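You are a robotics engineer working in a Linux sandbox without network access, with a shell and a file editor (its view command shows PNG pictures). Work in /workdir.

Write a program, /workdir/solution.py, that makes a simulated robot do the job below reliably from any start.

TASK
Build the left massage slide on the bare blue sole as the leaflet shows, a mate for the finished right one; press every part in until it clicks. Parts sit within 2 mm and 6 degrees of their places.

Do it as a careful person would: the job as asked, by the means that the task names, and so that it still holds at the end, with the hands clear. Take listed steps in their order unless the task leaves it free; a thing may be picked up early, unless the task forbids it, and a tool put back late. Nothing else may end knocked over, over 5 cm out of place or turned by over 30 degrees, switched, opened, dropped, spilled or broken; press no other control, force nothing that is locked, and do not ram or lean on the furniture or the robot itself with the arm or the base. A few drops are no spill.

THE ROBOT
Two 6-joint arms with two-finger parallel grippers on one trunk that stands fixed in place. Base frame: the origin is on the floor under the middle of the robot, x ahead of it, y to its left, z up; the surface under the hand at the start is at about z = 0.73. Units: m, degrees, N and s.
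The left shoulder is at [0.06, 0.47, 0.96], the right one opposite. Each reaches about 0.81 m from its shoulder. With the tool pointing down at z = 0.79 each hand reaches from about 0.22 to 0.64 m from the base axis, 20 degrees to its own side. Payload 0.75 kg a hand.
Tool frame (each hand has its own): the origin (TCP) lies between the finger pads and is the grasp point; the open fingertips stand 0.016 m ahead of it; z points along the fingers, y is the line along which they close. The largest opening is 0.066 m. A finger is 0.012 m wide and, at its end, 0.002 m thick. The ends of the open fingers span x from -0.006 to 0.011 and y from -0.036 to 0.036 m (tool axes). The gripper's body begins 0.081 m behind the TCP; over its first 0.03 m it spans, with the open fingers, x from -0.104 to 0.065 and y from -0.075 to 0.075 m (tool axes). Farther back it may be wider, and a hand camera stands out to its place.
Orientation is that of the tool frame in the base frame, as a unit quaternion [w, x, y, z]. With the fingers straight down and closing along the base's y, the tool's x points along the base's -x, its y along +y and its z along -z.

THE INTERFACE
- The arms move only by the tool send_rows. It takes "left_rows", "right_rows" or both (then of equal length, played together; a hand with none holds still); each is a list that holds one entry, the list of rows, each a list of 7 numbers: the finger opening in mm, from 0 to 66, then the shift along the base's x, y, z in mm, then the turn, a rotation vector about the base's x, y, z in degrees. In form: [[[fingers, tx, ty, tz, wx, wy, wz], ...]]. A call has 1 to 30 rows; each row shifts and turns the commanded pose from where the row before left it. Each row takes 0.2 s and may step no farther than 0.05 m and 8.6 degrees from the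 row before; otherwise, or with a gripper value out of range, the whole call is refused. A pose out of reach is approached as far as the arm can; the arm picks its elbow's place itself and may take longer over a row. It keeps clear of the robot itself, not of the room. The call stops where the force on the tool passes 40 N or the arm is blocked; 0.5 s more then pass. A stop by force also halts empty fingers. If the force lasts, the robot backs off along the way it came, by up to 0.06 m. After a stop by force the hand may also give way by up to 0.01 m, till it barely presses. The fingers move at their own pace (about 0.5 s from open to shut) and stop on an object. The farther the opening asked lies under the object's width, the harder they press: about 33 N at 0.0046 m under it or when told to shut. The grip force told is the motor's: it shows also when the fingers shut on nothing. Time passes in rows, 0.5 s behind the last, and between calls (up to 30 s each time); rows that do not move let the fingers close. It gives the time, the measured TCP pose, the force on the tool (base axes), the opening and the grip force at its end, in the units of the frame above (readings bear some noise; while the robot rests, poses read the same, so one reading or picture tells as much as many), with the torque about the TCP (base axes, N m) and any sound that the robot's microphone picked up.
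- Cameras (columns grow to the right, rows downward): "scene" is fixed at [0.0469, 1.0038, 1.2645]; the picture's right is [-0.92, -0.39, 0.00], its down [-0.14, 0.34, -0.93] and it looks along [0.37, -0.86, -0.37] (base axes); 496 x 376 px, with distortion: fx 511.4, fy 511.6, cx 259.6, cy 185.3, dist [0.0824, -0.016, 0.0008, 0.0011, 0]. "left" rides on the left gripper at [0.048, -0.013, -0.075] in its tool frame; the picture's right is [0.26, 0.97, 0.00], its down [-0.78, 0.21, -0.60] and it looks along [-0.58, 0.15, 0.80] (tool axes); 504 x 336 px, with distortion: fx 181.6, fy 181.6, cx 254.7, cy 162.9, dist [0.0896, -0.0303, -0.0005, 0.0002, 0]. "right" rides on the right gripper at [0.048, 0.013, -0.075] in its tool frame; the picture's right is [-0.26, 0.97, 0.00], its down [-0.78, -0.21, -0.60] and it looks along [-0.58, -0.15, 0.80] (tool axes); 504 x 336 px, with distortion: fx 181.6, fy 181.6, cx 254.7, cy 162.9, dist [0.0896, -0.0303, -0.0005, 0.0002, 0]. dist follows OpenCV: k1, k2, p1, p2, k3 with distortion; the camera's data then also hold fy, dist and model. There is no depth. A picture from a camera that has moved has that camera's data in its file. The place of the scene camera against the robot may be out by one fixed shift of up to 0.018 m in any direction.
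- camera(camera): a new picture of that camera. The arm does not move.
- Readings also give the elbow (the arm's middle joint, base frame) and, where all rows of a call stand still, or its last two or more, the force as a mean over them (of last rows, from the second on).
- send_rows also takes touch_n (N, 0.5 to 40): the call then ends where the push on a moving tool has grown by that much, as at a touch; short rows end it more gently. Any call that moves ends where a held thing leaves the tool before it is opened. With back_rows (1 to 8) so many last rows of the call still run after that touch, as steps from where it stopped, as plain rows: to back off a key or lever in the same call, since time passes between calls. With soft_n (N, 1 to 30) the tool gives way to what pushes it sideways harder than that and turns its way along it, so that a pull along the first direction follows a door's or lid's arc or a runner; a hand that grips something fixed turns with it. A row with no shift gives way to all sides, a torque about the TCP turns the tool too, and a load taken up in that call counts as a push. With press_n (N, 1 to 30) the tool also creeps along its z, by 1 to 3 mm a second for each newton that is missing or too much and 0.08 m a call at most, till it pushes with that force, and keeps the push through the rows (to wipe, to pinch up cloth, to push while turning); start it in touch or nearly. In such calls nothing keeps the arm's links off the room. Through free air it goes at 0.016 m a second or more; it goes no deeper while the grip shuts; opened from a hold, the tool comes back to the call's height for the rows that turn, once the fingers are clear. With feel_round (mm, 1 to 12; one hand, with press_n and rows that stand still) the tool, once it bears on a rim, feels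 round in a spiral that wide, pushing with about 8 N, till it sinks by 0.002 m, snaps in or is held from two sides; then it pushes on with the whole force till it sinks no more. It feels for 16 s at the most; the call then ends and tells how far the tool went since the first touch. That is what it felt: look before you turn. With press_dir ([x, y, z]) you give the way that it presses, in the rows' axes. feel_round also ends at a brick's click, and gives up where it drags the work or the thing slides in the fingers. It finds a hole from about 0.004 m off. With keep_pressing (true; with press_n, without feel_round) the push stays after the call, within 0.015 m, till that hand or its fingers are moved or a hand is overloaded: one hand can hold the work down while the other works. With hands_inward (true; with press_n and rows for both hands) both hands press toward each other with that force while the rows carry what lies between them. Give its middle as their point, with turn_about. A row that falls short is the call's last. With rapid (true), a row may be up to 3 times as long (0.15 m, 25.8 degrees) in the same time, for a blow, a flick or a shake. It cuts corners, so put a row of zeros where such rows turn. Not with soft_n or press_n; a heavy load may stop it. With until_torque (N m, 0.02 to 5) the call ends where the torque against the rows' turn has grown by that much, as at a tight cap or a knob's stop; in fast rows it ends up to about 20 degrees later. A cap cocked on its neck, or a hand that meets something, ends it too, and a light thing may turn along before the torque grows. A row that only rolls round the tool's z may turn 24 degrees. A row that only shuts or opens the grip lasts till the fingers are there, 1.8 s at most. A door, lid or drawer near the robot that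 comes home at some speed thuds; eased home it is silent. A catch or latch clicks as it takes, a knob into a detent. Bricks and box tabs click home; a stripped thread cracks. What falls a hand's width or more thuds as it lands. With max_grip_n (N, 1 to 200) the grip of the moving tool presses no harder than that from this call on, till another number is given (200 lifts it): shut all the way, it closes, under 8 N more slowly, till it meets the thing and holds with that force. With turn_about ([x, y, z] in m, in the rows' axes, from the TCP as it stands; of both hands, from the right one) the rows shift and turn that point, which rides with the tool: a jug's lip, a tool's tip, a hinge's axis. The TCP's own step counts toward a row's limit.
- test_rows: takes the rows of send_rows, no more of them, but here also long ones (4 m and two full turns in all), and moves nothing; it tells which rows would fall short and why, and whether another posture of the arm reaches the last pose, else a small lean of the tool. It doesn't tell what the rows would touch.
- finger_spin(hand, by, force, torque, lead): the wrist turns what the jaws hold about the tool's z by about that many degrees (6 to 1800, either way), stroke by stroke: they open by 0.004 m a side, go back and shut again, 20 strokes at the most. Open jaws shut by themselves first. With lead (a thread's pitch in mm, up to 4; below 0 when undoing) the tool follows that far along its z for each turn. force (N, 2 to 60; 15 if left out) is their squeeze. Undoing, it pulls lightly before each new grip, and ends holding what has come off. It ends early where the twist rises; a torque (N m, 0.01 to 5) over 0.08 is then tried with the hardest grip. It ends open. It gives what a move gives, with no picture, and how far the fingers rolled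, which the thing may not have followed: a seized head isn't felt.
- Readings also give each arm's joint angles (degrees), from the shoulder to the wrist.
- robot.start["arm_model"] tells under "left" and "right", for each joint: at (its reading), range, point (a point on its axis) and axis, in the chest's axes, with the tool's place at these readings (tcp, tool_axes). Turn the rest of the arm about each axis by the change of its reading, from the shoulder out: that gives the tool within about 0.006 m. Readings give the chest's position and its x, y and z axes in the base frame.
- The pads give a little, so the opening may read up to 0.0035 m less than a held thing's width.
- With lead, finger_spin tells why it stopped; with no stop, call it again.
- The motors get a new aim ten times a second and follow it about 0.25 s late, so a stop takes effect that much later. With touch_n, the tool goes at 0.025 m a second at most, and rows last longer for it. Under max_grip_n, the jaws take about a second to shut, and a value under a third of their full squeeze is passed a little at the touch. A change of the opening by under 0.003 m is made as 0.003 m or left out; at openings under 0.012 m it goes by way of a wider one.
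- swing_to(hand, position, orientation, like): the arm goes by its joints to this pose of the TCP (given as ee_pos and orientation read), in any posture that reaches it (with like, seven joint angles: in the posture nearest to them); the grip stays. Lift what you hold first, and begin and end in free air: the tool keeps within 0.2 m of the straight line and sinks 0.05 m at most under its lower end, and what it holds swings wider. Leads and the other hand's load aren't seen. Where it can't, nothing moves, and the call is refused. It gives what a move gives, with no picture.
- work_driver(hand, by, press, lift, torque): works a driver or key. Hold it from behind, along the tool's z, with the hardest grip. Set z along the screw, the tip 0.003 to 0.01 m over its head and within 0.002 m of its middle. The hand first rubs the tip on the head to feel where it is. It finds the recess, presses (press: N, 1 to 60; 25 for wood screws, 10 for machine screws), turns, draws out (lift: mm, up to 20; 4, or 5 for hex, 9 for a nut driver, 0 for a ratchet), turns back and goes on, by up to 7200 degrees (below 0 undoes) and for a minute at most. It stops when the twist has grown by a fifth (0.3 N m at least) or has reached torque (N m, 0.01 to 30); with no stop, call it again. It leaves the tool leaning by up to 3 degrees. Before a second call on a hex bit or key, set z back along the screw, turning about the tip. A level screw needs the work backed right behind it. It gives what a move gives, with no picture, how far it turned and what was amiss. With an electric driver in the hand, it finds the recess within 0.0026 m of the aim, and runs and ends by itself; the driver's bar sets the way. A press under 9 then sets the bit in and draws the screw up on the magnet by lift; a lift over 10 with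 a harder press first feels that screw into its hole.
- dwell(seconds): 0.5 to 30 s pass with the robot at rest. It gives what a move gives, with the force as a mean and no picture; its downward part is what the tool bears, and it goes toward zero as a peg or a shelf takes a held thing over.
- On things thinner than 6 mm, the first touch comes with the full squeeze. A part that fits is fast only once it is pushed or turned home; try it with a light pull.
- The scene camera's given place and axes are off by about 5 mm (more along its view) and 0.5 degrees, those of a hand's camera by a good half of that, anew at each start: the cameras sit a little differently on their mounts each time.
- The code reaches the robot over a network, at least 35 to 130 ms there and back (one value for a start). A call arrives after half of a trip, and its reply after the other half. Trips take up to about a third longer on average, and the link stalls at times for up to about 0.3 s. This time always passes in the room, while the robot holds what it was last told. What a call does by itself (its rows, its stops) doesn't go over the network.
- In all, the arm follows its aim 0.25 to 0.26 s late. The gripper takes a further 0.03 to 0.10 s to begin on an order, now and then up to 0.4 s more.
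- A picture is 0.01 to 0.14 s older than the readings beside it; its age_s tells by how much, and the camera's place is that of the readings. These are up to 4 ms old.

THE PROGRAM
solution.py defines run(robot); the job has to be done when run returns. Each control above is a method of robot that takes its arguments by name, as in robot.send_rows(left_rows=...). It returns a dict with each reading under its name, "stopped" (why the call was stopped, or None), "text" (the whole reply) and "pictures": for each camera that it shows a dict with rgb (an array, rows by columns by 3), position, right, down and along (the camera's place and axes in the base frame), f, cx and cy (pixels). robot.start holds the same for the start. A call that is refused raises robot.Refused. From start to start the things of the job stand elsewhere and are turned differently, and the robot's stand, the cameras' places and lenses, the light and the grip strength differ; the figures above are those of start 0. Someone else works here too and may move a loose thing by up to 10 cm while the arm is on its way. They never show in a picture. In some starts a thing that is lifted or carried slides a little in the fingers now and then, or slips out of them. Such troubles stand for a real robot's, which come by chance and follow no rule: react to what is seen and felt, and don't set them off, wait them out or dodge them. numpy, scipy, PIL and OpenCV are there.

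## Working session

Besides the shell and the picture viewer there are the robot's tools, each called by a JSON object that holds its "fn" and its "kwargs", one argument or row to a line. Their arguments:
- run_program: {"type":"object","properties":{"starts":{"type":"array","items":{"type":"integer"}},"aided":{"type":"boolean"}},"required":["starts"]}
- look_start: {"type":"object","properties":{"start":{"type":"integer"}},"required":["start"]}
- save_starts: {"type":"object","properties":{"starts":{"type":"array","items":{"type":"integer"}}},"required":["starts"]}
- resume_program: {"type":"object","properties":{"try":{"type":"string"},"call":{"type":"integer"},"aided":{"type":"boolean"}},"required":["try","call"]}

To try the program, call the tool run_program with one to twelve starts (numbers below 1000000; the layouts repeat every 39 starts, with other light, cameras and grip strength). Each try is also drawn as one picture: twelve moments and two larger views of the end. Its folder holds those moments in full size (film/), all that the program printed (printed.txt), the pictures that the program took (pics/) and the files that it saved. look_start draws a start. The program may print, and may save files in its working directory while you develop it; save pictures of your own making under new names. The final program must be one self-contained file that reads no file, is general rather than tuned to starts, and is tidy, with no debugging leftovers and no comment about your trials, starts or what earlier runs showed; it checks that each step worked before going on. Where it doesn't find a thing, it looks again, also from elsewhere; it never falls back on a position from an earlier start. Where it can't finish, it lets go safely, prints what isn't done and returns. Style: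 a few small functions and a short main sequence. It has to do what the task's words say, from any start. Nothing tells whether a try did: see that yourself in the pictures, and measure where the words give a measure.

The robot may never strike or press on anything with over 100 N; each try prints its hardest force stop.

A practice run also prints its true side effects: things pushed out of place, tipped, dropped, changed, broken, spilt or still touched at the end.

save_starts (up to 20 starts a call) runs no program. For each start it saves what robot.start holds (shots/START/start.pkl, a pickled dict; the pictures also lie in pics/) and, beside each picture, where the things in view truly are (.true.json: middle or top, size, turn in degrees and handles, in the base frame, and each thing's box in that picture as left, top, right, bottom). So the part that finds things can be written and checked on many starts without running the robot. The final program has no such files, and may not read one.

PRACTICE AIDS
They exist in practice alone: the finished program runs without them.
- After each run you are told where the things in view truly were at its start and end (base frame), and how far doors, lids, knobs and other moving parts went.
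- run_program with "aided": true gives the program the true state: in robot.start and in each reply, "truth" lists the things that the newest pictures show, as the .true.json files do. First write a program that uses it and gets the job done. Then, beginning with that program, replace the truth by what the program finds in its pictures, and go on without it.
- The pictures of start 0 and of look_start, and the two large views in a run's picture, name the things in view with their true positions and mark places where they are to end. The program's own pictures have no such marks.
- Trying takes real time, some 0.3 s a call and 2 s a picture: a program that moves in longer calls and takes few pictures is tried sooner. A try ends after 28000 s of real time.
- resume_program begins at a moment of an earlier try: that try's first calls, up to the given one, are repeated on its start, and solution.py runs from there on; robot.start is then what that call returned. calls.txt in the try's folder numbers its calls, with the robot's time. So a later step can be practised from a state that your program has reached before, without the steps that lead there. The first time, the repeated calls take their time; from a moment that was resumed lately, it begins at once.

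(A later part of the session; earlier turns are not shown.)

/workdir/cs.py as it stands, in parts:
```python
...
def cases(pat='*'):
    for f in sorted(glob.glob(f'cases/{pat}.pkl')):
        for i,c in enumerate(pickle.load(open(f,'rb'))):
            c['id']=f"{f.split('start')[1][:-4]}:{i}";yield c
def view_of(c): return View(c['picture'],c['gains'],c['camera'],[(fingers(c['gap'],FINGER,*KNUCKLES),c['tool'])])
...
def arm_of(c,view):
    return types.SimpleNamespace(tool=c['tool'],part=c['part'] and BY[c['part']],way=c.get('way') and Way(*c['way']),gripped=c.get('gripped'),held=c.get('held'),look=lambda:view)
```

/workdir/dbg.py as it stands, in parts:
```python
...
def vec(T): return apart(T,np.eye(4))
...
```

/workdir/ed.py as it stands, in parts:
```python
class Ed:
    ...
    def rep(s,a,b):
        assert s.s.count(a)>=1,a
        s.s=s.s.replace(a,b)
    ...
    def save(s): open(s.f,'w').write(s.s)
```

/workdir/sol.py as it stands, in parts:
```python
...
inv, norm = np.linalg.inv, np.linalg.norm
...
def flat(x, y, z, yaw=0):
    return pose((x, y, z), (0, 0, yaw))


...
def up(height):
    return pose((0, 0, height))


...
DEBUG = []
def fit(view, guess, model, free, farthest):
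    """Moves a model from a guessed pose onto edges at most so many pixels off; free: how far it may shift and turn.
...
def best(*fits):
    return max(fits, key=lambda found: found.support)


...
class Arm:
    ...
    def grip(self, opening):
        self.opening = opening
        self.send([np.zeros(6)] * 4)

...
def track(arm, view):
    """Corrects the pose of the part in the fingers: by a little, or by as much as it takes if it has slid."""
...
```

```bash
cd /workdir; cat sol.py | sed -n 480,1000p
```

```text
        def low(q):
            return carry(self.forward(q)[0], points)[:, 2].min() < OVERHEAD

        goal = self.angles(target)
        ends = np.array([self.q, goal])
        for end in ends:
            while low(end):
                end[1] -= 1
        while any(map(low, np.linspace(*ends, 7))):
            ends[:, 1] -= 1
        self.drive([*ends, goal])

    def nudge(self, target, held, pace=2):
        """A small move of what is held, by the wrist and a sinking shoulder: the other joints stick too much."""
        J, miss, step = self.jacobian(self.tool @ held), apart(target, self.tool @ held), np.zeros(6)
        miss[:3] = *0.7 * miss[:2], min(miss[2], 0)
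        step[[1, 3, 4, 5]] = np.linalg.solve(J[np.ix_([0, 1, 2, 5], [1, 3, 4, 5])], miss[[0, 1, 2, 5]])
        step[1] = max(step[1], 0)
        self.drive([self.q + step], pace)

    def push(self, force, rows=3):
        """Shifts the aim so that what the tool touches bears on it with about this force."""
        lever = np.degrees(self.jacobian(self.tool)[:3]) / 1000
        step = apart(self.told(self.q + GIVE * ((self.force - force) @ lever)), self.told(self.q))
        self.send([step / rows] * rows + [np.zeros(6)] * 4)

    def relax(self):
        self.push(np.zeros(3))
        if norm(self.force) > 8:
            self.push(np.zeros(3))
        self.lead = np.zeros(6)

    def grip(self, opening):
        self.opening = opening
        self.send([np.zeros(6)] * 4)

    def look(self, *pieces):
        picture = self.robot.camera(camera=self.side)['pictures'][self.side]
        return View(picture, self.gains, self.tool @ self.mount, [(fingers(self.gap, *(pieces or (FINGER, *KNUCKLES))), self.tool)])

    def calibrate(self):
        """Finds the camera's true place on the hand from the outline of the open fingers, whose sheen may look grey."""
        for roll in 0, 20, -40, 20:
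            if roll:
                self.follow([self.tool @ flat(0, 0, 0, roll)])
            view = self.look(*KNUCKLES)
            view.share['dark'] += view.share['pale'] * (view.rgb[..., 1] < 95)
            model = {'fingers': (fingers(self.gap, FINGER), inv(self.mount))}
            support, T = fit(view, view.camera, model, (2, 2, 3, 0.6, 0.6, 0.6), 16)
            if support > 0.7:
                self.mount = self.mount @ inv(T) @ view.camera
                return
        raise Trouble(f'the {self.side} camera does not show its fingers')


# ---------------------------------------------------------------- things and parts

class Thing:
    """What lies loose on the table, with the parts that sit on it. stances: the ways it may lie, the usual one first."""

    def __init__(self, name, solid, zone, stances, aside=0, rival=None):
        self.name, self.model, self.pose = name, {name: (solid, np.eye(4))}, flat(*zone, 0) @ stances[0]
        self.stances, self.aside, self.rival, self.found = stances, aside, rival, False

    def settled(self, T):
        """The pose T, set down on the table."""
        stance = max(self.stances, key=lambda stance: stance[2, :3] @ T[2, :3])
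        return flat(*T[:2, 3], 0, yaw_of(T)) @ stance

    def seen_at(self, T, arm):
        self.pose = arm.learn_offsets(T, self.settled(T)) if self.model[self.name][0].slab else T

    def where(self, name):
        return self.pose @ self.model[name][1]

    def corners(self):
        return np.vstack([carry(self.pose @ place, solid.corners) for solid, place in self.model.values()])[::3]


# A grip: its yaw and offset on the part, its width, and the degrees that the part may swivel in it.
Way = namedtuple('Way', 'yaw x width swivel')
# rest: the place it is taken from; seat: its place on the sole; turns: the yaws that leave it alike;
# lead: how far it slides in; height: where the fingertips end on it.
Part = namedtuple('Part', 'name solid rest seat ways turns lead height')
ANY, HALF = range(0, 360, 10), (0, 180)


def stud(colour, place, x, y):
    rest = flat(dict(red=-50, yellow=0, green=50)[colour], place, 0)
    ways = [Way(yaw, 0, 17, 1) for yaw in ANY]
    return Part(f'{colour} stud at {x}, {y}', STUDS[colour], rest, flat(x, y, 0), ways, ANY, 9, 2.5)


def oval(name, solid, rest, seat, width, length):
    ways = [Way(yaw, 0, width, 1) for yaw in HALF] + [Way(yaw + 90, 0, length, 7) for yaw in HALF]
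    return Part(name, solid, rest, seat, ways, HALF, 9, 2.5)


def band(name, solid, y):
    return Part(name, solid, np.eye(4), flat(0, y, 0), [Way(yaw, 0, 34, 1) for yaw in HALF], HALF, 9, solid.top - 15)


def charm(name, solid, rest, on, x):
    ways = [Way(yaw + half, -x if half else x, 24, 4) for yaw in range(0, 360, 72) for half in HALF]
    return Part(name, solid, rest, on.seat @ up(on.solid.top), ways, [0], 7, 2)


HEEL = Part('heel cushion', CUSHION, np.eye(4), flat(0, 92, -2), [Way(yaw, 0, 48, 1) for yaw in ANY], ANY, 11, 5)
PADS = [oval('toe ridge', RIDGE, flat(85, -90, 0), flat(-3, -105, 0), 15, 52),
        oval('arch pad', ARCH, flat(100, 30, 0, 90), flat(-17, 20, 0, 90), 26, 54)]
ROWS = [stud('red', -50, 28, -75), stud('yellow', -50, 0, -75), stud('red', 0, -28, -75),
        stud('yellow', 0, 28, -44), stud('green', 50, 0, -44), stud('yellow', 50, -28, -44),
        stud('green', -50, 20, -10), stud('red', 50, 20, 20), stud('green', 0, 20, 50)]
STRAPS = [band('low strap', LOW, -62), band('tall strap', TALL, -16)]
CHARMS = [charm('flower', FLOWER, flat(-50, -100, 0), STRAPS[0], -2.2), charm('star', STAR, flat(0, -100, 0), STRAPS[1], -3.9)]
PARTS = [HEEL] + PADS + ROWS + STRAPS + CHARMS

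WORK_SPOT = flat(415, -45, 750, -90)    # where both arms reach the whole sole
FAR_SIDE = np.mgrid[605:720:20, -240:30:20, 760:821:30].reshape(3, -1).T    # the finished slide's room


# ---------------------------------------------------------------- looking

def track(arm, view):
    """Corrects the pose of the part in the fingers: by a little, or by as much as it takes if it has slid."""
    pinch = flat(*carry(inv(arm.gripped), (3, 0, 10)), arm.way.yaw)
    guess, model = arm.tool @ arm.gripped @ pinch, {'it': (arm.part.solid, inv(pinch))}
    support, T = fit(view, guess, model, (1.5, 0.6, 1.5, 0.5, 1.2, arm.way.swivel), 6)
    if support < 0.65:
        slid = best(*(fit(view, up(-drop) @ guess, model, (2, 0.6, 4, 0.5, 6, 2 * arm.way.swivel), 10) for drop in (0, 5)))
        if slid.support > support + 0.2:
            T, arm.gripped = slid.pose, inv(arm.tool) @ slid.pose @ inv(pinch)
    arm.held = inv(arm.tool) @ T @ inv(pinch)
    view.cover([(arm.part.solid, arm.tool @ arm.held)])


def glance(arm):
    view = arm.look()
    if arm.part:
        track(arm, view)
    return view


def overlook(arm, x, y, aside):
    """A pose from which the hand's camera sees the table round a point; with aside, slantwise from the right."""
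    heading = np.degrees(np.arctan2(y - arm.points[1, 1], x - arm.points[1, 0])) + aside
    poses = [(abs(tilt - aside / 2) / 10, pointing_down(x, y, 745, heading, tilt) @ pose((50, 0, -260))) for tilt in range(0, 46, 5)]
    return min(poses, key=lambda option: option[0] + arm.strain(option[1]))[1]


def match(view, thing):
    """The best fit that a search of this picture turns up for a thing."""
    fits = [Fit(0, thing.pose)]
    for stance in thing.stances:
        for guess in search(view, thing.model, flat(*thing.pose[:2, 3], 0) @ stance):
            support, T = found = fit(view, guess, thing.model, (15, 15, 10, 5, 5, 10), 14)
            if support > best(*fits).support and norm(apart(T, thing.settled(T))[3:]) < 16:
                if not thing.rival or fit(view, T, alone(thing.rival), (20, 20, 20, 5, 5, 5), 10).support < support:
                    fits.append(found)
    return best(*fits)


def find(arm, thing):
    x, y = thing.pose[:2, 3]
    for dx, dy, turn in (0, 0, 0), (70, 0, -20), (-70, 0, 20), (0, 70, 0), (0, -70, 0), (0, 0, -50):
        arm.travel(overlook(arm, x + dx, y + dy, thing.aside + turn))
        support, T = match(glance(arm), thing)
        if support > 0.72:
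            thing.seen_at(T, arm)
            thing.pose, thing.found = thing.settled(thing.pose), True
            return
    raise Trouble(f'the {thing.name} is not to be found')


def realign(view, board, model, name):
    """Corrects the turn of a charm, which can pivot in its hole."""
    solid, place = model[name]
    support, T = best(*(fit(view, board @ place @ flat(0, 0, 0, yaw), alone(solid), (1, 1, 1, 0.5, 0.5, 10), 4) for yaw in (0, -24, 24)))
    if support > 0.65:
        model[name] = solid, place @ flat(0, 0, 0, (yaw_of(inv(board @ place) @ T) + 36) % 72 - 36)


def observe(arm, thing, wanted=None):
    """Takes a picture and corrects the pose of a thing, of the part that is wanted from it, and of the one in hand."""
    view, found = glance(arm), Fit(0, thing.pose)
    for reach in 14, 6, 60:
        if found.support < 0.8:
            found = best(found, fit(view, thing.pose, thing.model, (20, 20, 10, 4, 4, 5), reach))
    if found.support < 0.6:
        thing.found = False
        raise Trouble(f'the {thing.name} is not where it was')
    if wanted in CHARMS:
        realign(view, found.pose, thing.model, wanted.name)
    thing.seen_at(found.pose, arm)


# ---------------------------------------------------------------- handling

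def grasp(way, height, tilt):
    """The tool's pose on a part, with the fingertips ending at this height in the part's frame."""
    lift = 4.8 * abs(np.sin(np.radians(tilt))) + 5 * np.cos(np.radians(tilt))
    return flat(0, 0, 0, way.yaw) @ pointing_down(way.x, 0, height + lift, 0, tilt) @ pose((-3, 0, -11))


def crowding(tool, obstacles):
    """How much some points are in the way of the gripper's body, on the scale of the arm's strain."""
    return (max(30 - cdist(carry(tool, HAND), obstacles).min(), 0) / 8) ** 3


def best_turn(arm, part, seat, grip):
    """Of the ways round that a part can be seated, the easiest for the arm: its strain and the part's pose."""
    return min(((arm.strain(T @ grip), T) for T in (seat @ flat(0, 0, 0, turn) for turn in part.turns)), key=lambda o: o[0])


def plan(arm, part, places, obstacles, seat=None):
    """The way to grip a part, and the tool's pose on it, that suit all these poses of the part and its seat best."""
    options = []
    for way, tilt in product(part.ways, range(-10, 41, 5)):
        grip = grasp(way, part.height, tilt)
        cost = ((tilt - 5) / 25) ** 2 + 1.5 * way.swivel + max(arm.strain(T @ grip) for T in places)
        if cost < min([60] + [option[0] for option in options]):
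            cost += crowding(places[0] @ grip, obstacles) + (0 if seat is None else best_turn(arm, part, seat, grip)[0])
        options.append((cost, way, grip))
    cost, way, grip = min(options, key=lambda option: option[0])
    if cost > 60:
        raise Trouble(f'the {part.name} is out of reach')
    return way, grip


def lower(arm, target, held):
    """Brings a frame that rides with the tool down to a pose in small steps, or until something bears."""
    for _ in range(12):
        *aside, above = (arm.tool @ held - target)[:3, 3]
        if above < 0.8 and norm(aside) < 1.3 or arm.force[2] > 6:
            break
        arm.nudge(up(max(above - 2, 0)) @ target, held)


def take(arm, thing, part, way, grip):
    """Closes the fingers on a part of a thing."""
    arm.opening, arm.way = min(way.width + 22, 66), way
    planned = thing.where(part.name)
    arm.travel(up(70) @ planned @ grip)
    for height in 30, 12, 5:
        observe(arm, thing, part)
        change = apart(thing.where(part.name), planned)
        if norm(change[:2]) > 45 or abs(change[5]) > 20:
            thing.found = False
            raise Trouble(f'the {part.name} has moved')
        arm.follow([up(height) @ thing.where(part.name) @ grip], pace=height / 2)
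    lower(arm, thing.where(part.name) @ grip @ up(13), up(13))
    arm.grip(0)
    try:
        if not max(way.width - 5, 1) < arm.gap < way.width + 4:
            raise Trouble(f'the grip on the {part.name} missed')
        observe(arm, thing, part)
    except Trouble:
        let_go(arm)
        raise
    arm.held = arm.gripped = inv(arm.tool) @ thing.where(part.name)


def let_go(arm):
    arm.relax()
    arm.part = None
    arm.grip(np.clip(arm.way.width + 9, 26, 66))
    arm.follow([arm.tool @ up(-20), arm.tool @ up(-45)], pace=8)


def lift(arm, part, start):
    arm.part, arm.origin = part, start
    arm.follow([up(14) @ start @ inv(arm.held), up(40) @ start @ inv(arm.held)], pace=4)


def set_down(arm, target):
    arm.travel(up(40) @ target @ inv(arm.held))
    arm.follow([up(12) @ target @ inv(arm.held)], pace=6)
    lower(arm, up(-12) @ target, arm.held)
    let_go(arm)


def stand_up(arm, part, strap, obstacles):
    """Sets a fallen strap on its feet by one leg. Where the hand has no room to lean, it lays it elsewhere instead."""
    def awkward(tool):
        return arm.strain(tool) + crowding(tool, obstacles)

    way = Way(-90, -7, 5, 1)
    legs = [pose((side * (part.solid.corners[:, 0].max() - 2.1), 0, 3), (0, -8 * side, 0)) for side in (1, -1)]
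    leg = min(legs, key=lambda leg: awkward(strap.pose @ leg @ grasp(way, -4, 50)))
    leaning = leg @ grasp(way, -4, 50)
    room = awkward(strap.pose @ leaning) < 12
    spots = [flat(x, y, 0, yaw) @ strap.stances[0 if room else 1]
             for x, y, yaw in product(range(340, 560, 70), range(-420, -200, 70), range(0, 360, 20))]
    spot = min(spots, key=lambda T: awkward(T @ leaning) + max(90 - cdist([T[:3, 3]], obstacles).min(), 0))
    take(arm, strap, part, way, leaning if room else leg @ grasp(way, -4, 85))
    lift(arm, part, strap.pose)
    set_down(arm, spot)
    strap.pose = spot


def enter(arm, seat):
    """Lowers the held part in small steps, keeping it over its seat. Whether it has slid in."""
    lead = arm.part.lead
    for _ in range(25):
        at = (inv(seat) @ arm.tool @ arm.held)[:3, 3]
        if at[2] < lead - 3.5 or arm.force[2] > 6.5:
            break
        lined_up = norm(at[:2]) < 0.8 or abs(at[2] - lead - 1.5) > 1.5
        arm.nudge(seat @ up(at[2] - max(1.2 * lined_up, (at[2] - lead - 2) / 2)), arm.held)
    return at[2] < lead - 3.5


def insert(arm, sole):
    """Slides the held part into its seat; where it meets a rim, it tries again a little to one side. Gives its place."""
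    part = arm.part
    place = inv(sole.pose) @ best_turn(arm, part, sole.pose @ part.seat, inv(arm.held))[1]
    arm.travel(up(50) @ sole.pose @ place @ inv(arm.held))
    swivel = [(0, 0, sign * arm.way.swivel) for sign in (0.7, -0.7) if arm.way.swivel > 5]
    for ahead, aside, yaw in [(0, 0, 0)] * 2 + swivel + [(1.3, 0, 0), (-1.3, 0, 0), (0, 1.3, 0), (0, -1.3, 0), (2.5, 0, 0), (-2.5, 0, 0)]:
        aim = place @ flat(*carry(flat(0, 0, 0, arm.way.yaw), (ahead, aside, 0)), yaw)
        for height in 16, 7:
            observe(arm, sole)
            arm.follow([sole.pose @ aim @ up(part.lead + height) @ inv(arm.held)], pace=height / 2)
        observe(arm, sole)
        if enter(arm, sole.pose @ aim):
            return place
        arm.follow([up(25) @ arm.tool], pace=4)
    raise Trouble(f'the {part.name} does not go in')


def press(arm, clicks):
    """Pushes down, harder and harder, until more clicks have been heard than these."""
    for force in 8, 14, 20, 26, 31, 35, 37:
        arm.push(np.array([0, 0, force]))
        if arm.clicks > clicks:
            return
    arm.relax()
    arm.follow([up(25) @ arm.tool], pace=4)
    raise Trouble(f'the {arm.part.name} does not click')


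def slide(arm, sole, handle, goal):
    """Slides the sole to a pose by one of its parts, in strokes that swing it round its heel."""
    place = sole.model[handle.name][1]
    for _ in range(5):
        heel = sole.settled(sole.pose) @ HEEL.seat
        left = apart(goal @ HEEL.seat, heel)
        if norm(left[:2]) < 15 and abs(left[5]) < 8:
            return
        share = 1 / np.ceil(abs(left[5]) / 62 + 0.01)
        path = [flat(*heel[:3, 3] + t * left[:3] * (share == 1), yaw_of(heel) + t * share * left[5]) @ inv(HEEL.seat) @ place
                for t in np.linspace(0, 1, 7)]
        take(arm, sole, handle, *plan(arm, handle, path[::3], FAR_SIDE))
        start = flat(*sole.where(handle.name)[:3, 3], yaw_of(sole.where(handle.name)))
        arm.follow([up(start[2, 3] - T[2, 3] + 4) @ T @ inv(start) @ arm.tool for T in path], pace=8)
        arm.push(np.array([0, 0, 4]))
        sole.pose = arm.tool @ arm.held @ inv(place)
        let_go(arm)
        observe(arm, sole)
    raise Trouble('the sole does not slide')


def persist(action, *arguments):
    """Runs an action again after a trouble, a few times."""
    for _ in range(7):
        try:
            return action(*arguments)
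        except Trouble as trouble:
            print(f'{trouble}: trying again')
    return action(*arguments)


# ---------------------------------------------------------------- the job

class Job:
    def __init__(self, robot):
        self.left, self.right = Arm(robot, 'left'), Arm(robot, 'right')
        self.sole = Thing('sole', SOLE, (480, -110), [up(750)])
        self.board = Thing('board', BOARD, (500, 200), [up(742)])
        self.board.model.update({part.name: (sunk(part.solid), part.rest) for part in PADS + ROWS + CHARMS})
        standing_or_fallen = [up(739), pose((0, 0, 747), (90, 0, 0))]
        self.loose = {HEEL.name: Thing(HEEL.name, CUSHION, (610, -320), [up(739)]),
                      STRAPS[0].name: Thing(STRAPS[0].name, LOW, (480, -340), standing_or_fallen, 60, TALL),
                      STRAPS[1].name: Thing(STRAPS[1].name, TALL, (530, -370), standing_or_fallen, 60, LOW)}
        self.home = None

    def park(self, arm):
        rest = pointing_down(300, -360 * arm.sign, 960, 0, 0)
        if norm(apart(rest, arm.tool)[:3]) > 50:
            arm.travel(rest)

    def use(self, arm, *things):
        """Gives an arm the table to itself, and has it find those of some things whose place is not known."""
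        self.park(self.left if arm is self.right else self.right)
        for thing in things:
            if not thing.found:
                find(arm, thing)
        return arm

    def survey(self):
        self.left.calibrate()
        self.right.calibrate()
        self.use(self.right, self.sole, *reversed(self.loose.values()))
        self.home = self.sole.pose

    def move_sole(self, goal):
        handle = STRAPS[1]._replace(height=TALL.top - 10) if STRAPS[1].name in self.sole.model else HEEL
        slide(self.use(self.right, self.sole), self.sole, handle, goal)

    def fetch(self, arm, part):
        source = self.loose.get(part.name, self.board)
        obstacles = np.vstack([FAR_SIDE] + [thing.corners() for thing in (self.sole, *self.loose.values()) if thing is not source])
        self.use(arm, source)
        while source.pose[2, 2] < 0.7:
            stand_up(arm, part, source, obstacles)
        take(arm, source, part, *plan(arm, part, [source.where(part.name)], obstacles, self.sole.pose @ part.seat))
        lift(arm, part, source.where(part.name))
        if source is self.board:
            del source.model[part.name]

    def mount(self, part):
        if part.name in self.sole.model:
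            return
        arm = self.right if part.name in self.loose else self.left
        self.use(arm, self.sole)
        off = apart(self.sole.pose, WORK_SPOT)
        if arm is self.left and (norm(off[:2]) > 45 or abs(off[5]) > 20):
            self.move_sole(WORK_SPOT)
        if not self.use(arm).part:
            self.fetch(arm, part)
        clicks = arm.clicks
        place = insert(arm, self.sole)
        press(arm, clicks)
        self.sole.model[part.name] = sunk(part.solid, max(-part.seat[2, 3], 0)), place
        self.loose.pop(part.name, None)
        let_go(arm)
        print('DONE', part.name)

    def withdraw(self):
        """Puts back whatever is still in hand and takes both hands away."""
        for arm in self.left, self.right:
            with suppress(Trouble, arm.robot.Refused):
                if arm.part:
                    set_down(arm, arm.origin)
                self.park(arm)


def run(robot):
    job = Job(robot)
    try:
        persist(job.survey)
        for part in PARTS:
            persist(job.mount, part)
        persist(job.move_sole, job.home)
    except (Trouble, robot.Refused) as trouble:
        missing = [part.name for part in PARTS if part.name not in job.sole.model]
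        print(f'Stopped: {trouble}. Not done:', ', '.join(missing) or 'sliding the sole back to its place')
    job.withdraw()
```

```bash
cd /workdir; cat ed.py; echo ------; cat harness.py; echo ------; cat cs.py; echo ------; cat q7.py; echo -----; cat solution.py; echo ----; cat collect.py; echo ---; cat dbg.py; ls cases | wc -l; free -g
```

```text
class Ed:
    def __init__(s,f='/workdir/sol.py'): s.f=f;s.s=open(f).read()
    def rep(s,a,b):
        assert s.s.count(a)>=1,a
        s.s=s.s.replace(a,b)
    def between(s,a,b,new):
        i=s.s.index(a);j=s.s.index(b,i+1) if b else len(s.s);s.s=s.s[:i]+new+s.s[j:]
    def save(s): open(s.f,'w').write(s.s)
------
"""development only: logs, debug pictures and check points round sol.py"""
import sys,pickle,os,time,traceback,glob
sys.path.insert(0,'/workdir')
from dbg import *
from rec import Rec
import sol
LOG=[];N=[0];W=[];T0=time.time()
def log(*a): LOG.append(' '.join(map(str,a)))
def r1(x): return ' '.join(f'{v:.1f}' for v in np.ravel(x))
def wrap(obj,name,after=None,before=None):
    f=getattr(obj,name)
    def g(*a,**k):
        if before: before(*a,**k)
        r=f(*a,**k)
        if after: after(r,*a,**k)
        return r
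    setattr(obj,name,g)
def sup(d): return np.mean(d['seen']&(abs(d['r'])<1))
def shot(tag,Ts):
    if not sol.DEBUG: return ''
    N[0]+=1;v=sol.DEBUG[-1]['view'];al=[d for d in sol.DEBUG if d['view'] is v]
    ds=[d for d in al if any(d['T'] is T or np.allclose(d['T'],T) for T in Ts)][-1:] or [max(al,key=sup)]
    ds=[d for d in al if d.get('held')]+ds
    cv2.imwrite(f'd{N[0]:03d}_{tag}.jpg'.replace(' ','').replace(',','_'),draw(ds),[1,85])
    out=' '.join(f"[{sup(d):.2f} n{len(d['r'])}]" for d in ds);sol.DEBUG.clear();return f'd{N[0]} {out}'
def rel(arm):
    if arm.part and W: return vec(inv(W[0].sole.pose@arm.part.seat)@arm.tool@arm.held)
def flush(): open('log.txt','w').write('\n'.join(LOG)+'\n')
def install(robot):
    f=sol.observe
    def observe(arm,thing,*a,**k):
        try: return f(arm,thing,*a,**k)
        finally: log('  see',thing.name,r1(xyzyaw(thing.pose)),shot(thing.name,[thing.pose]),*(['rel',r1(rel(arm)),'| slip',r1(vec(inv(arm.g0)@arm.held))] if arm.part else []))
    sol.observe=observe
    def tracked(r,arm,view):
        ds=[d for d in sol.DEBUG if d['view'] is view]
        if ds:
            slid=arm.gripped is not arm.g1;arm.g1=arm.gripped
            (max(ds,key=sup) if slid else ds[0])['held']=True
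            if slid: log('  SLID',[round(sup(d),2) for d in ds])
    wrap(sol,'track',tracked)
    wrap(sol,'realign',lambda r,v,b,m,n:log('  turn',n,r1(yaw_of(m[n][1]))))
    def taken(r,arm,*a): arm.g0=arm.g1=arm.gripped
    wrap(sol,'take',taken)
    wrap(sol,'match',lambda r,v,t:log('  match',t.name,round(r[0],2),r1(xyzyaw(r[1])),shot('match'+t.name,[r[1]])))
    def state(arm):
        x=[l for l in arm.reply['text'].split('\n') if not l.startswith(('left_','right_','chest','time','left joints allow','right joints allow'))]
        e=rel(arm);return (r1(e[:3]) if e is not None else 'tcp '+r1(arm.tool[:3,3]))+f' F{arm.force[2]:.0f} '+' '.join(x)[:200]
    def nudge(r,arm,*a,**k):
        if LOG[-1].startswith('    nudge'): LOG[-1]+='| '+state(arm)
        else: log('    nudge',state(arm))
    wrap(Arm,'nudge',nudge)
    def push(r,arm,f,*a,**k):
        if LOG[-1].startswith('    push'): LOG[-1]+=f'| {f[2]:.0f}: '+state(arm)
        else: log(f'    push {f[2]:.0f}:',state(arm))
    wrap(Arm,'push',push)
    def follow(r,arm,t,*a,**k):
        s=state(arm);e=apart(arm.tool,t[-1])
        if norm(e[:3])>14 or norm(e[3:])>4 or arm.force[2]>7.5 or not s.endswith(' '): log('    follow err',r1(e),s,'q',r1(arm.q))
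    wrap(Arm,'follow',follow)
    wrap(Arm,'travel',lambda r,arm,t,*a:follow(r,arm,[t]))
    wrap(Arm,'read',lambda r,arm,x:x.get('stopped') and log('    STOPPED',x['stopped'],'|',state(arm),'gap',round(arm.gap,1)))
    wrap(Arm,'calibrate',lambda r,arm:log('  calibrate',arm.side,r1(vec(arm.mount))))
    wrap(Arm,'grip',lambda r,arm,o,**k:log('    grip',round(o),'gap',round(arm.gap,1),state(arm)))
    wrap(sol,'plan',lambda r,arm,part,places,*a,**k:log('plan',part.name,'w',r[0].width,'tilt',round(np.degrees(np.arcsin(norm(r[1][:2,2])))),'q',r1(arm.posture(places[0]@r[1]))))
    wrap(sol,'stand_up',before=lambda *a:log('STAND UP'))
    wrap(sol,'set_down',before=lambda arm,T:log('  set down',r1(xyzyaw(T)),'q',r1(arm.posture(T@inv(arm.held)))))
    def checkpoint(action,*a):
        job=action.__self__;W[:]=[job];n=sum(e[0] not in('start','note') for e in robot.log)
        job.left.robot=job.right.robot=None;pickle.dump(job,open(f'cp{n}.pkl','wb'));job.left.robot=job.right.robot=robot
        log('==',action.__name__,getattr(a[0],'name','') if a else '','after call',n,'real',round(time.time()-T0),'offsets',r1(job.left.offset),'|',r1(job.right.offset));flush()
    wrap(sol,'persist',before=checkpoint)
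def runner(main=None):
    def run(robot):
        robot=Rec(robot);install(robot)
        sol.print=lambda *a:(log(*a),a[0]=='DONE' or print(*a))
        try: (main or sol.run)(robot)
        except Exception as e: log(traceback.format_exc());print('FAILED',repr(e))
        finally: print('done',sum(l.startswith('DONE') for l in LOG),'slid',sum('SLID' in l for l in LOG),'real',round(time.time()-T0));robot.save();flush()
    return run
def load(robot,run,n):
    job=pickle.load(open(f'/workdir/runs/{run}/cp{n}.pkl','rb'));job.left.robot=job.right.robot=robot;W[:]=[job];return job
------
from dbg import *
import glob,types
BY={p.name:p for p in PARTS}
def cases(pat='*'):
    for f in sorted(glob.glob(f'cases/{pat}.pkl')):
        for i,c in enumerate(pickle.load(open(f,'rb'))):
            c['id']=f"{f.split('start')[1][:-4]}:{i}";yield c
def view_of(c): return View(c['picture'],c['gains'],c['camera'],[(fingers(c['gap'],FINGER,*KNUCKLES),c['tool'])])
ST=pickle.load(open('shots/0/start.pkl','rb'))
def thing_of(c):
    j=Job(Still(ST));t={'sole':j.sole,'board':j.board,**j.loose}[c['name']]
    if c['name']=='board': t.model={k:(t.model[k][0],v) for k,v in c['parts'].items()}
    if c['name']=='sole': t.model.update({k:(sunk(BY[k].solid,max(-BY[k].seat[2,3],0)),v) for k,v in c['parts'].items() if k!='sole'})
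    t.pose=c['before'];return t
def arm_of(c,view):
    return types.SimpleNamespace(tool=c['tool'],part=c['part'] and BY[c['part']],way=c.get('way') and Way(*c['way']),gripped=c.get('gripped'),held=c.get('held'),look=lambda:view)
------
from cs import *
import sol
ims=[]
for run,name in ('145','star'),('148','star'),('133','star'),('157','star'),('150','flower'),('123','flower'):
    C=[c for c in cases('02[89]_start'+run) if c['part']==name and c['kind']=='observe']
    c=C[2];v=view_of(c);a=arm_of(c,v);sol.DEBUG.clear()
    solid=a.part.solid
    pinch = flat(*carry(inv(a.gripped), (3, 0, 10)), a.way.yaw)
    guess, model = a.tool @ a.gripped @ pinch, {'it': (solid, inv(pinch))}
    out=[]
    for free in (1.5,.6,1.5,.5,1.2,4),(2,2,2,1,3,12),(3,3,3,3,6,20):
        s,T=fit(v,guess,model,free,6);print(run,name,free,round(s,2),vec(inv(guess)@T),sol.DEBUG[-1]['sd'])
        u,w=v.pixels(carry(guess,[[0,0,0]]))[0].astype(int)
        f=f'v/t{len(ims)}.png';cv2.imwrite(f,draw(sol.DEBUG[-1],5,crop=(u-36,w-30,u+36,w+30)));ims.append(f)
mont(ims,6,0.75)
-----
import sys; sys.path.insert(0,'/workdir')
import harness
run=harness.runner()
----
"""replays a logged try through the version of sol that made it and keeps every observation"""
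import sys,pickle,importlib,copy,numpy as np,glob,os
S=importlib.import_module(sys.argv[1])
class Replay:
    class Refused(Exception): pass
    def __init__(s,L): s.L=[e for e in L if e[0]!='note'];s.i=1;s.start=L[0][2]
    def __getattr__(s,name):
        def call(**kw):
            n,k,r=s.L[s.i];assert n==name,(n,name,s.i);s.i+=1;return r
        return call
C=[];last=[None];ctx=['']
look=S.Arm.look
def lk(a,*p):
    v=look(a,*p);last[0]=dict(picture=v.lens,gains=a.gains,camera=v.camera,gap=a.gap,tool=a.tool.copy(),side=a.side,call=a.robot.i);return v
S.Arm.look=lk
ob=S.observe
def observe(arm,thing,wanted=None):
    c=dict(kind='observe',name=thing.name,parts={k:v[1] for k,v in thing.model.items()},before=thing.pose,part=arm.part and arm.part.name,way=arm.way and tuple(arm.way),gripped=arm.gripped,ctx=ctx[0],ok=False,wanted=wanted and wanted.name)
    try: ob(arm,thing,wanted);c['ok']=True
    finally: c.update(last[0],after=thing.pose,held=arm.held);C.append(c);S.DEBUG.clear()
S.observe=observe
mt=S.match
def match(view,thing):
    r=mt(view,thing)
    C.append(dict(last[0],kind='find',name=thing.name,parts={k:v[1] for k,v in thing.model.items()},before=thing.pose,after=r[1],sup=r[0],part=None,ctx=ctx[0],ok=r[0]>.72));S.DEBUG.clear()
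    return r
S.match=match
mo=S.Job.mount
def mount(j,p): ctx[0]=p.name;mo(j,p)
S.Job.mount=mount
S.print=lambda *a:None
os.makedirs('cases',exist_ok=True)
for run in sys.argv[2:]:
    C.clear();ctx[0]=''
    try: S.run(Replay(pickle.load(open(f'{run}/log.pkl','rb'))))
    except (AssertionError,IndexError) as e: print('diverged',e)
    pickle.dump(C,open(f'cases/{os.path.basename(run)}.pkl','wb'));print(run,len(C),flush=True)
---
from sol import *
import sol,pickle
from mont import mont
np.set_printoptions(precision=2,suppress=True,linewidth=170)
def draw(ds,s=2,crop=None,gamma=0.8,view=None,hid=False):
    if isinstance(ds,dict): ds=[ds]
    view=view or ds[0]['view']
    im=(255*np.clip(view.rgb[...,::-1]/255,0,1)**gamma).astype(np.uint8)
    if hid: im[view.hidden>0,0]=120
    im=cv2.resize(im,None,fx=s,fy=s,interpolation=cv2.INTER_CUBIC)
    for d in ds:
        uv=view.pixels(carry(d['T'],d['points']))
        for u,ok,r in zip(uv,d['seen'],d['r']):
            c=(0,255,0) if ok and abs(r)<1 else (0,255,255) if ok else (0,0,255)
            x,y=np.round((u+.5)*s-.5).astype(int)
            if 0<=y<im.shape[0] and 0<=x<im.shape[1]: im[y:y+1+(s>2),x:x+1+(s>2)]=c
    if crop: im=im[crop[1]*s:crop[3]*s,crop[0]*s:crop[2]*s]
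    return im
class Still:
    """a robot that only shows its start"""
    def __init__(s,st): s.start=st
    def camera(s,camera): return s.start
def vec(T): return apart(T,np.eye(4))
def xyzyaw(T): return np.r_[T[:3,3],yaw_of(T),np.degrees(T[:2,2])]
def scatter(x,y,c=None,title='',size=220):
    im=np.full((size,size,3),255,np.uint8);x=np.array(x,float);y=np.array(y,float)
    mx,my=abs(x).max()*1.05+1e-9,abs(y).max()*1.05+1e-9
    cv2.line(im,(size//2,0),(size//2,size),(200,200,200));cv2.line(im,(0,size//2),(size,size//2),(200,200,200))
    pal=[(200,0,0),(0,150,0),(0,0,220),(0,0,0),(200,0,200),(0,160,200)]
    for i in range(len(x)): cv2.circle(im,(int(size/2*(1+x[i]/mx)),int(size/2*(1-y[i]/my))),1,pal[int(c[i])%6 if c is not None else 0],-1)
    cv2.putText(im,f'{title} {mx:.2f} {my:.2f}',(2,12),0,.42,(0,0,0));cv2.rectangle(im,(0,0),(size-1,size-1),(0,0,0))
    return im
32
               total        used        free      shared  buff/cache   available
Mem:               3           0           3           0           0           3
Swap:              0           0           0
```

```bash
cd /workdir; timeout 500 python q7.py 2>&1 | tail -20; grep -n -A32 "mount flower" runs/029_start150/log.txt | cut -c1-260
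```

```text
145 star (1.5, 0.6, 1.5, 0.5, 1.2, 4) 0.77 [ 0.64 -0.23  0.13  0.11 -0.29  0.22] [0.7  0.21 0.62 0.48 1.   0.85]
145 star (2, 2, 2, 1, 3, 12) 0.77 [ 0.71 -0.27 -0.    0.49 -0.77  0.41] [0.86 0.27 0.85 0.91 1.65 0.96]
145 star (3, 3, 3, 3, 6, 20) 0.8 [ 0.73 -0.52 -0.01  2.24 -0.77  1.24] [0.96 0.37 1.   1.58 2.   1.11]
148 star (1.5, 0.6, 1.5, 0.5, 1.2, 4) 0.47 [ 1.09 -0.68  0.08  0.01 -0.22 -0.21] [1.01 0.25 0.94 0.49 1.14 1.42]
148 star (2, 2, 2, 1, 3, 12) 0.49 [ 0.9  -0.91  0.28  0.27 -0.92  0.39] [1.33 0.33 1.28 0.93 2.35 1.34]
148 star (3, 3, 3, 3, 6, 20) 0.49 [ 0.99 -1.04  0.1   1.31 -1.78  0.43] [1.87 0.52 1.82 1.87 3.05 1.52]
133 star (1.5, 0.6, 1.5, 0.5, 1.2, 4) 0.55 [ 0.74 -0.16  0.1  -0.    0.   -1.21] [0.87 0.21 0.77 0.48 1.08 1.07]
133 star (2, 2, 2, 1, 3, 12) 0.55 [ 0.85 -0.16 -0.    0.03 -0.09 -1.35] [1.06 0.28 1.01 0.92 1.96 1.17]
133 star (3, 3, 3, 3, 6, 20) 0.53 [ 1.15 -0.11 -0.31  0.11 -0.4  -1.42] [1.35 0.43 1.35 1.9  2.48 1.45]
157 star (1.5, 0.6, 1.5, 0.5, 1.2, 4) 0.85 [-0.25  0.28  0.29  0.   -0.02 -0.86] [0.55 0.17 0.65 0.49 1.06 0.85]
157 star (2, 2, 2, 1, 3, 12) 0.85 [-0.23  0.3   0.26 -0.05 -0.04 -0.87] [0.6  0.19 0.72 0.91 1.8  0.92]
157 star (3, 3, 3, 3, 6, 20) 0.87 [-0.39  0.24  0.47  0.83  0.27 -0.42] [0.61 0.19 0.73 1.58 2.09 0.8 ]
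150 flower (1.5, 0.6, 1.5, 0.5, 1.2, 4) 0.12 [-0.57  0.09 -0.27  0.01  0.03 -0.68] [0.72 0.39 1.17 0.5  1.19 2.75]
150 flower (2, 2, 2, 1, 3, 12) 0.12 [-1.35  0.58 -0.42  0.03  0.13 -8.45] [0.88 0.38 1.22 1.   2.9  3.41]
150 flower (3, 3, 3, 3, 6, 20) 0.31 [ -1.6    1.23  -0.41   0.04  -0.35 -16.05] [0.86 0.38 1.44 2.87 5.2  2.99]
123 flower (1.5, 0.6, 1.5, 0.5, 1.2, 4) 0.89 [-0.06 -0.1   0.07  0.01 -0.05  0.14] [0.46 0.27 0.61 0.49 1.07 1.19]
123 flower (2, 2, 2, 1, 3, 12) 0.89 [-0.12 -0.14  0.15  0.05  0.02  0.2 ] [0.57 0.39 0.9  0.95 2.07 1.39]
123 flower (3, 3, 3, 3, 6, 20) 0.89 [-0.14 -0.2   0.22  0.3   0.25  0.42] [0.68 0.51 1.16 2.14 2.78 1.8 ]
243:== mount flower after call 534 real 1529 offsets 0.1 0.1 -0.2 -0.4 -0.0 -4.3 | -0.2 -0.2 -0.0 0.8 -0.5 5.1
244-plan flower w 24 tilt 5 q 46.5 50.2 68.4 -5.4 59.5 69.1
245-    follow err -4.6 3.6 -13.0 1.3 1.2 -0.4 tcp 438.6 93.7 817.4 F1  q 46.6 45.1 67.0 -5.0 67.7 67.9
246-  turn flower 0.0
247-  see board 455.2 201.4 741.9 19.6 0.1 0.1 d114 [0.98 n624]
248-  turn flower 0.6
249-  see board 455.4 201.2 742.1 19.6 0.1 0.1 d115 [0.99 n596]
250-  turn flower 0.1
251-  see board 455.4 201.5 741.8 19.6 0.0 0.1 d116 [0.98 n564]
252-    nudge tcp 442.2 90.8 763.9 F3 | tcp 441.0 91.8 760.7 F2 | tcp 440.8 92.0 759.1 F2 | tcp 441.8 90.6 758.9 F2 
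253-    grip 0 gap 21.7 tcp 442.2 90.2 758.6 F2 
254-  turn flower 0.4
255-  see board 455.2 201.2 741.9 19.7 0.1 0.0 d117 [0.98 n46]
256-  see sole 385.5 -31.8 750.0 -91.7 -0.4 0.1 d118 [0.17 n47] [0.91 n1243] rel -1.5 5.3 48.4 -3.0 0.9 -1.5 | slip -0.7 0.1 -0.5 0.0 0.1 -0.4
257-  see sole 385.3 -31.7 750.3 -91.7 -0.4 -0.0 d119 [0.11 n47] [0.88 n1071] rel 0.2 2.2 23.4 -0.0 -0.2 -0.4 | slip -0.8 -0.1 -0.6 0.0 0.0 -0.4
258-  see sole 385.3 -31.9 750.1 -91.7 -0.3 -0.2 d120 [0.13 n45] [0.87 n1102] rel -1.3 -0.8 12.7 -0.2 -0.1 -0.1 | slip -0.6 0.1 -0.3 0.0 0.0 -0.7
259-    nudge -0.9 -1.2 12.3 F2 | 0.1 -0.8 9.3 F2 | -0.0 -0.9 9.1 F2 | -0.5 0.0 8.7 F2 | -0.5 -0.1 8.5 F2 | 0.7 0.2 6.1 F2 | -0.8 -0.6 5.9 F3 | -0.9 -0.5 3.5 F3 | -1.2 -0.4 1.8 F1 
260-    push 8: -0.4 -0.4 1.0 F9 | 14: -0.6 -0.3 -0.3 F15 heard: snap| 0: -2.3 -1.0 -0.1 F1 
261-    grip 33 gap 32.9 tcp 321.6 -28.8 809.8 F0 
262-DONE flower
263-== mount star after call 569 real 1626 offsets 0.1 0.1 -0.2 -0.4 -0.0 -4.3 | -0.2 -0.2 -0.0 0.8 -0.5 5.1
264-plan star w 24 tilt 20 q 47.1 50.6 69.6 -22.8 53.8 79.4
265-  turn star 0.5
266-  see board 455.4 200.8 741.9 19.6 0.0 0.2 d121 [0.99 n101]
267-  turn star -0.3
268-  see board 455.4 200.8 741.8 19.6 0.0 0.2 d122 [1.00 n100]
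269-  turn star -0.3
270-  see board 455.5 201.3 741.7 19.6 0.1 0.2 d123 [0.98 n404]
271-    nudge tcp 484.2 106.6 760.4 F2 
272-    grip 0 gap 22.5 tcp 484.3 106.5 760.2 F2 
273-  turn star -1.1
274-  see board 455.2 201.7 741.7 19.6 -0.0 0.2 d124 [0.99 n301]
275-  see sole 384.2 -30.3 750.2 -92.0 -0.3 0.1 d125 [0.82 n68] [0.87 n1289] rel 2.5 0.1 48.1 -2.9 1.4 0.4 | slip -0.1 0.2 0.2 -0.0 -0.0 0.5
```

View /workdir/v/m.png

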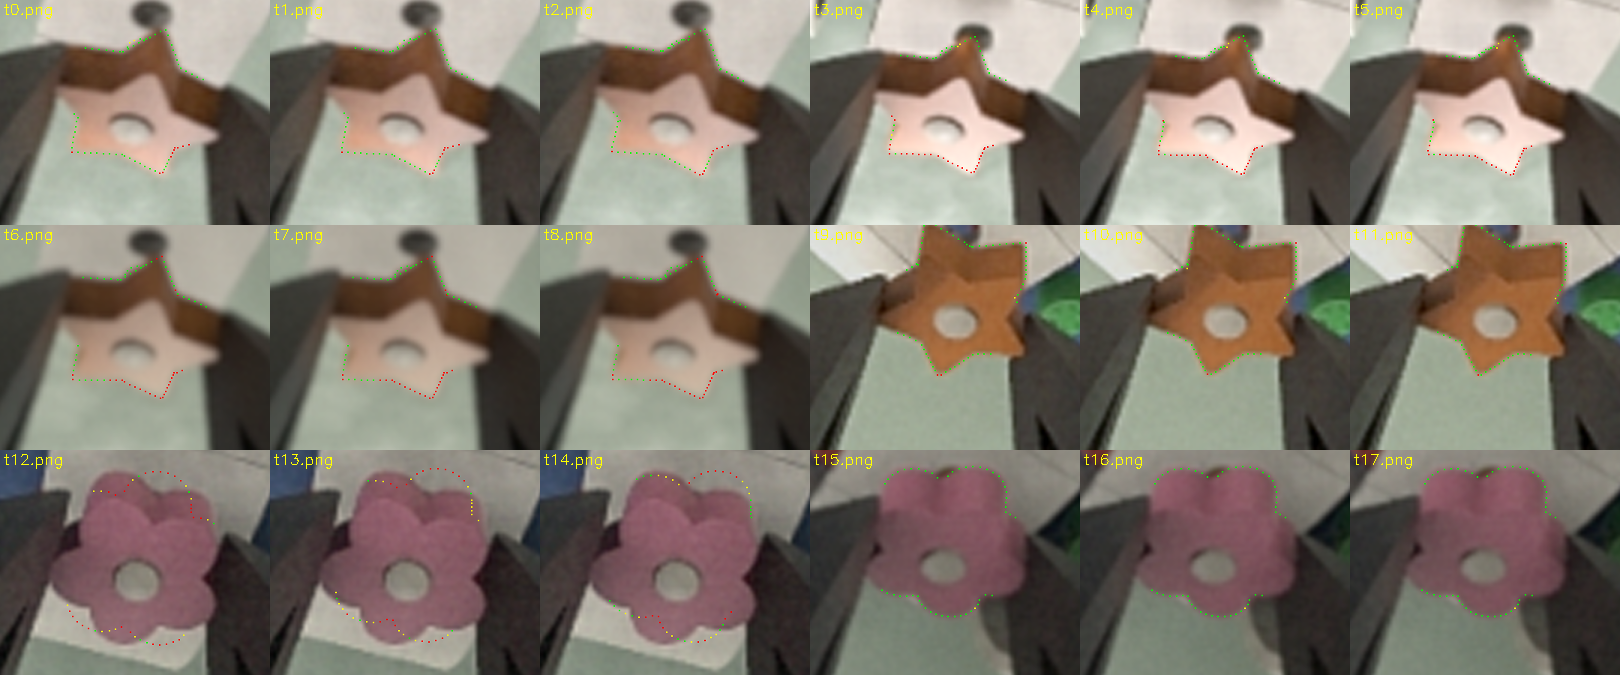

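```bash
cd /workdir; cat > e1.py <<'EOF'
from ed import Ed
e=Ed()
e.rep("""        self.gap = reply[self.side + '_finger_gap'] * 1000
""","""        self.gap, self.squeeze = reply[self.side + '_finger_gap'] * 1000, reply[self.side + '_finger_force']
""")
e.rep("-x if half else x, 24, 4)","-x if half else x, 22, 4)")
e.rep("""    arm.grip(np.clip(arm.way.width + 9, 26, 66))
""","""    arm.grip(np.clip(arm.way.width + 9, 26, 66))
    while arm.squeeze > 3 and arm.opening < 66:
        arm.grip(min(arm.opening + 6, 66))
""")
e.rep("""        slid = best(*(fit(view, up(-drop) @ guess, model, (2, 0.6, 4, 0.5, 6, 2 * arm.way.swivel), 10) for drop in (0, 5)))
""","""        slid = best(*(fit(view, up(-drop) @ guess @ flat(0, 0, 0, turn * swivel), model, (2, swivel / 2, 4, 0.5, 6, 2 * swivel), 10)
                      for drop, turn in product((0, 5), (0, -6, 6))))
""")
e.rep("""    guess, model = arm.tool @ arm.gripped @ pinch, {'it': (arm.part.solid, inv(pinch))}
    support, T = fit(view, guess, model, (1.5, 0.6, 1.5, 0.5, 1.2, arm.way.swivel), 6)
""","""    guess, model, swivel = arm.tool @ arm.gripped @ pinch, {'it': (arm.part.solid, inv(pinch))}, arm.way.swivel
    support, T = fit(view, guess, model, (1.5, 0.6, 1.5, 0.5, 1.2, swivel), 6)
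""")
e.save()
EOF
python e1.py
cat > q10.py <<'EOF'
from cs import *
import sol
for run,name in ('150','flower'),('123','flower'),('145','star'),('148','star'),('133','star'):
    C=[c for c in cases('02[89]_start'+run) if c['part']==name and c['kind']=='observe']
    g=C[0]['gripped'];g0=g
    for c in C:
        v=view_of(c);a=arm_of(c,v);a.gripped=g;sol.DEBUG.clear()
        track(a,v);g=a.gripped
        print(run,name,[round(float(np.sum(d['seen']&(abs(d['r'])<1))/(len(d['r'])+5)),2) for d in sol.DEBUG],vec(inv(g0)@a.held))
EOF
timeout 500 python q10.py
```

```text
150 flower [0.15, 0.19, 0.9, 0.88, 0.22, 0.88, 0.88] [ -1.03  -0.33   0.47   0.45   2.02 -36.11]
150 flower [0.88] [ -1.08  -0.35   0.52   0.43   1.96 -36.73]
150 flower [0.9] [ -0.96  -0.36   0.38   0.44   1.99 -36.27]
123 flower [0.56, 0.88, 0.91, 0.33, 0.88, 0.86, 0.17] [ -1.84  -0.65  -0.87   0.25   1.46 -16.13]
123 flower [0.86] [ -2.08  -0.69  -0.63   0.23   1.64 -16.15]
123 flower [0.89] [ -1.85  -0.79  -0.89   0.24   1.46 -15.22]
145 star [0.73] [ 0.72 -0.09  0.05  0.13 -0.21  0.65]
145 star [0.77] [ 0.64 -0.21  0.15  0.11 -0.34  0.39]
145 star [0.77] [ 0.69 -0.19  0.15  0.11 -0.29  0.22]
148 star [0.57, 0.58, 0.51, 0.35, 0.55, 0.13, 0.13] [ 1.14 -0.84  0.19  0.02 -0.23 -0.99]
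148 star [0.57, 0.53, 0.51, 0.25, 0.55, 0.12, 0.24] [ 1.15 -0.81  0.16  0.01 -0.18 -0.8 ]
148 star [0.47, 0.46, 0.25, 0.23, 0.47, 0.19, 0.23] [ 1.14 -0.69  0.1   0.01 -0.22 -0.21]
133 star [0.53, 0.51, 0.22, 0.34, 0.52, 0.13, 0.24] [ 0.76 -0.27  0.05 -0.05  0.2  -0.98]
133 star [0.56, 0.58, 0.25, 0.43, 0.56, 0.18, 0.35] [ 0.82 -0.26 -0.07  0.01  0.08 -1.04]
133 star [0.55, 0.54, 0.35, 0.34, 0.54, 0.12, 0.3] [ 0.75 -0.26  0.1  -0.    0.   -1.21]
```

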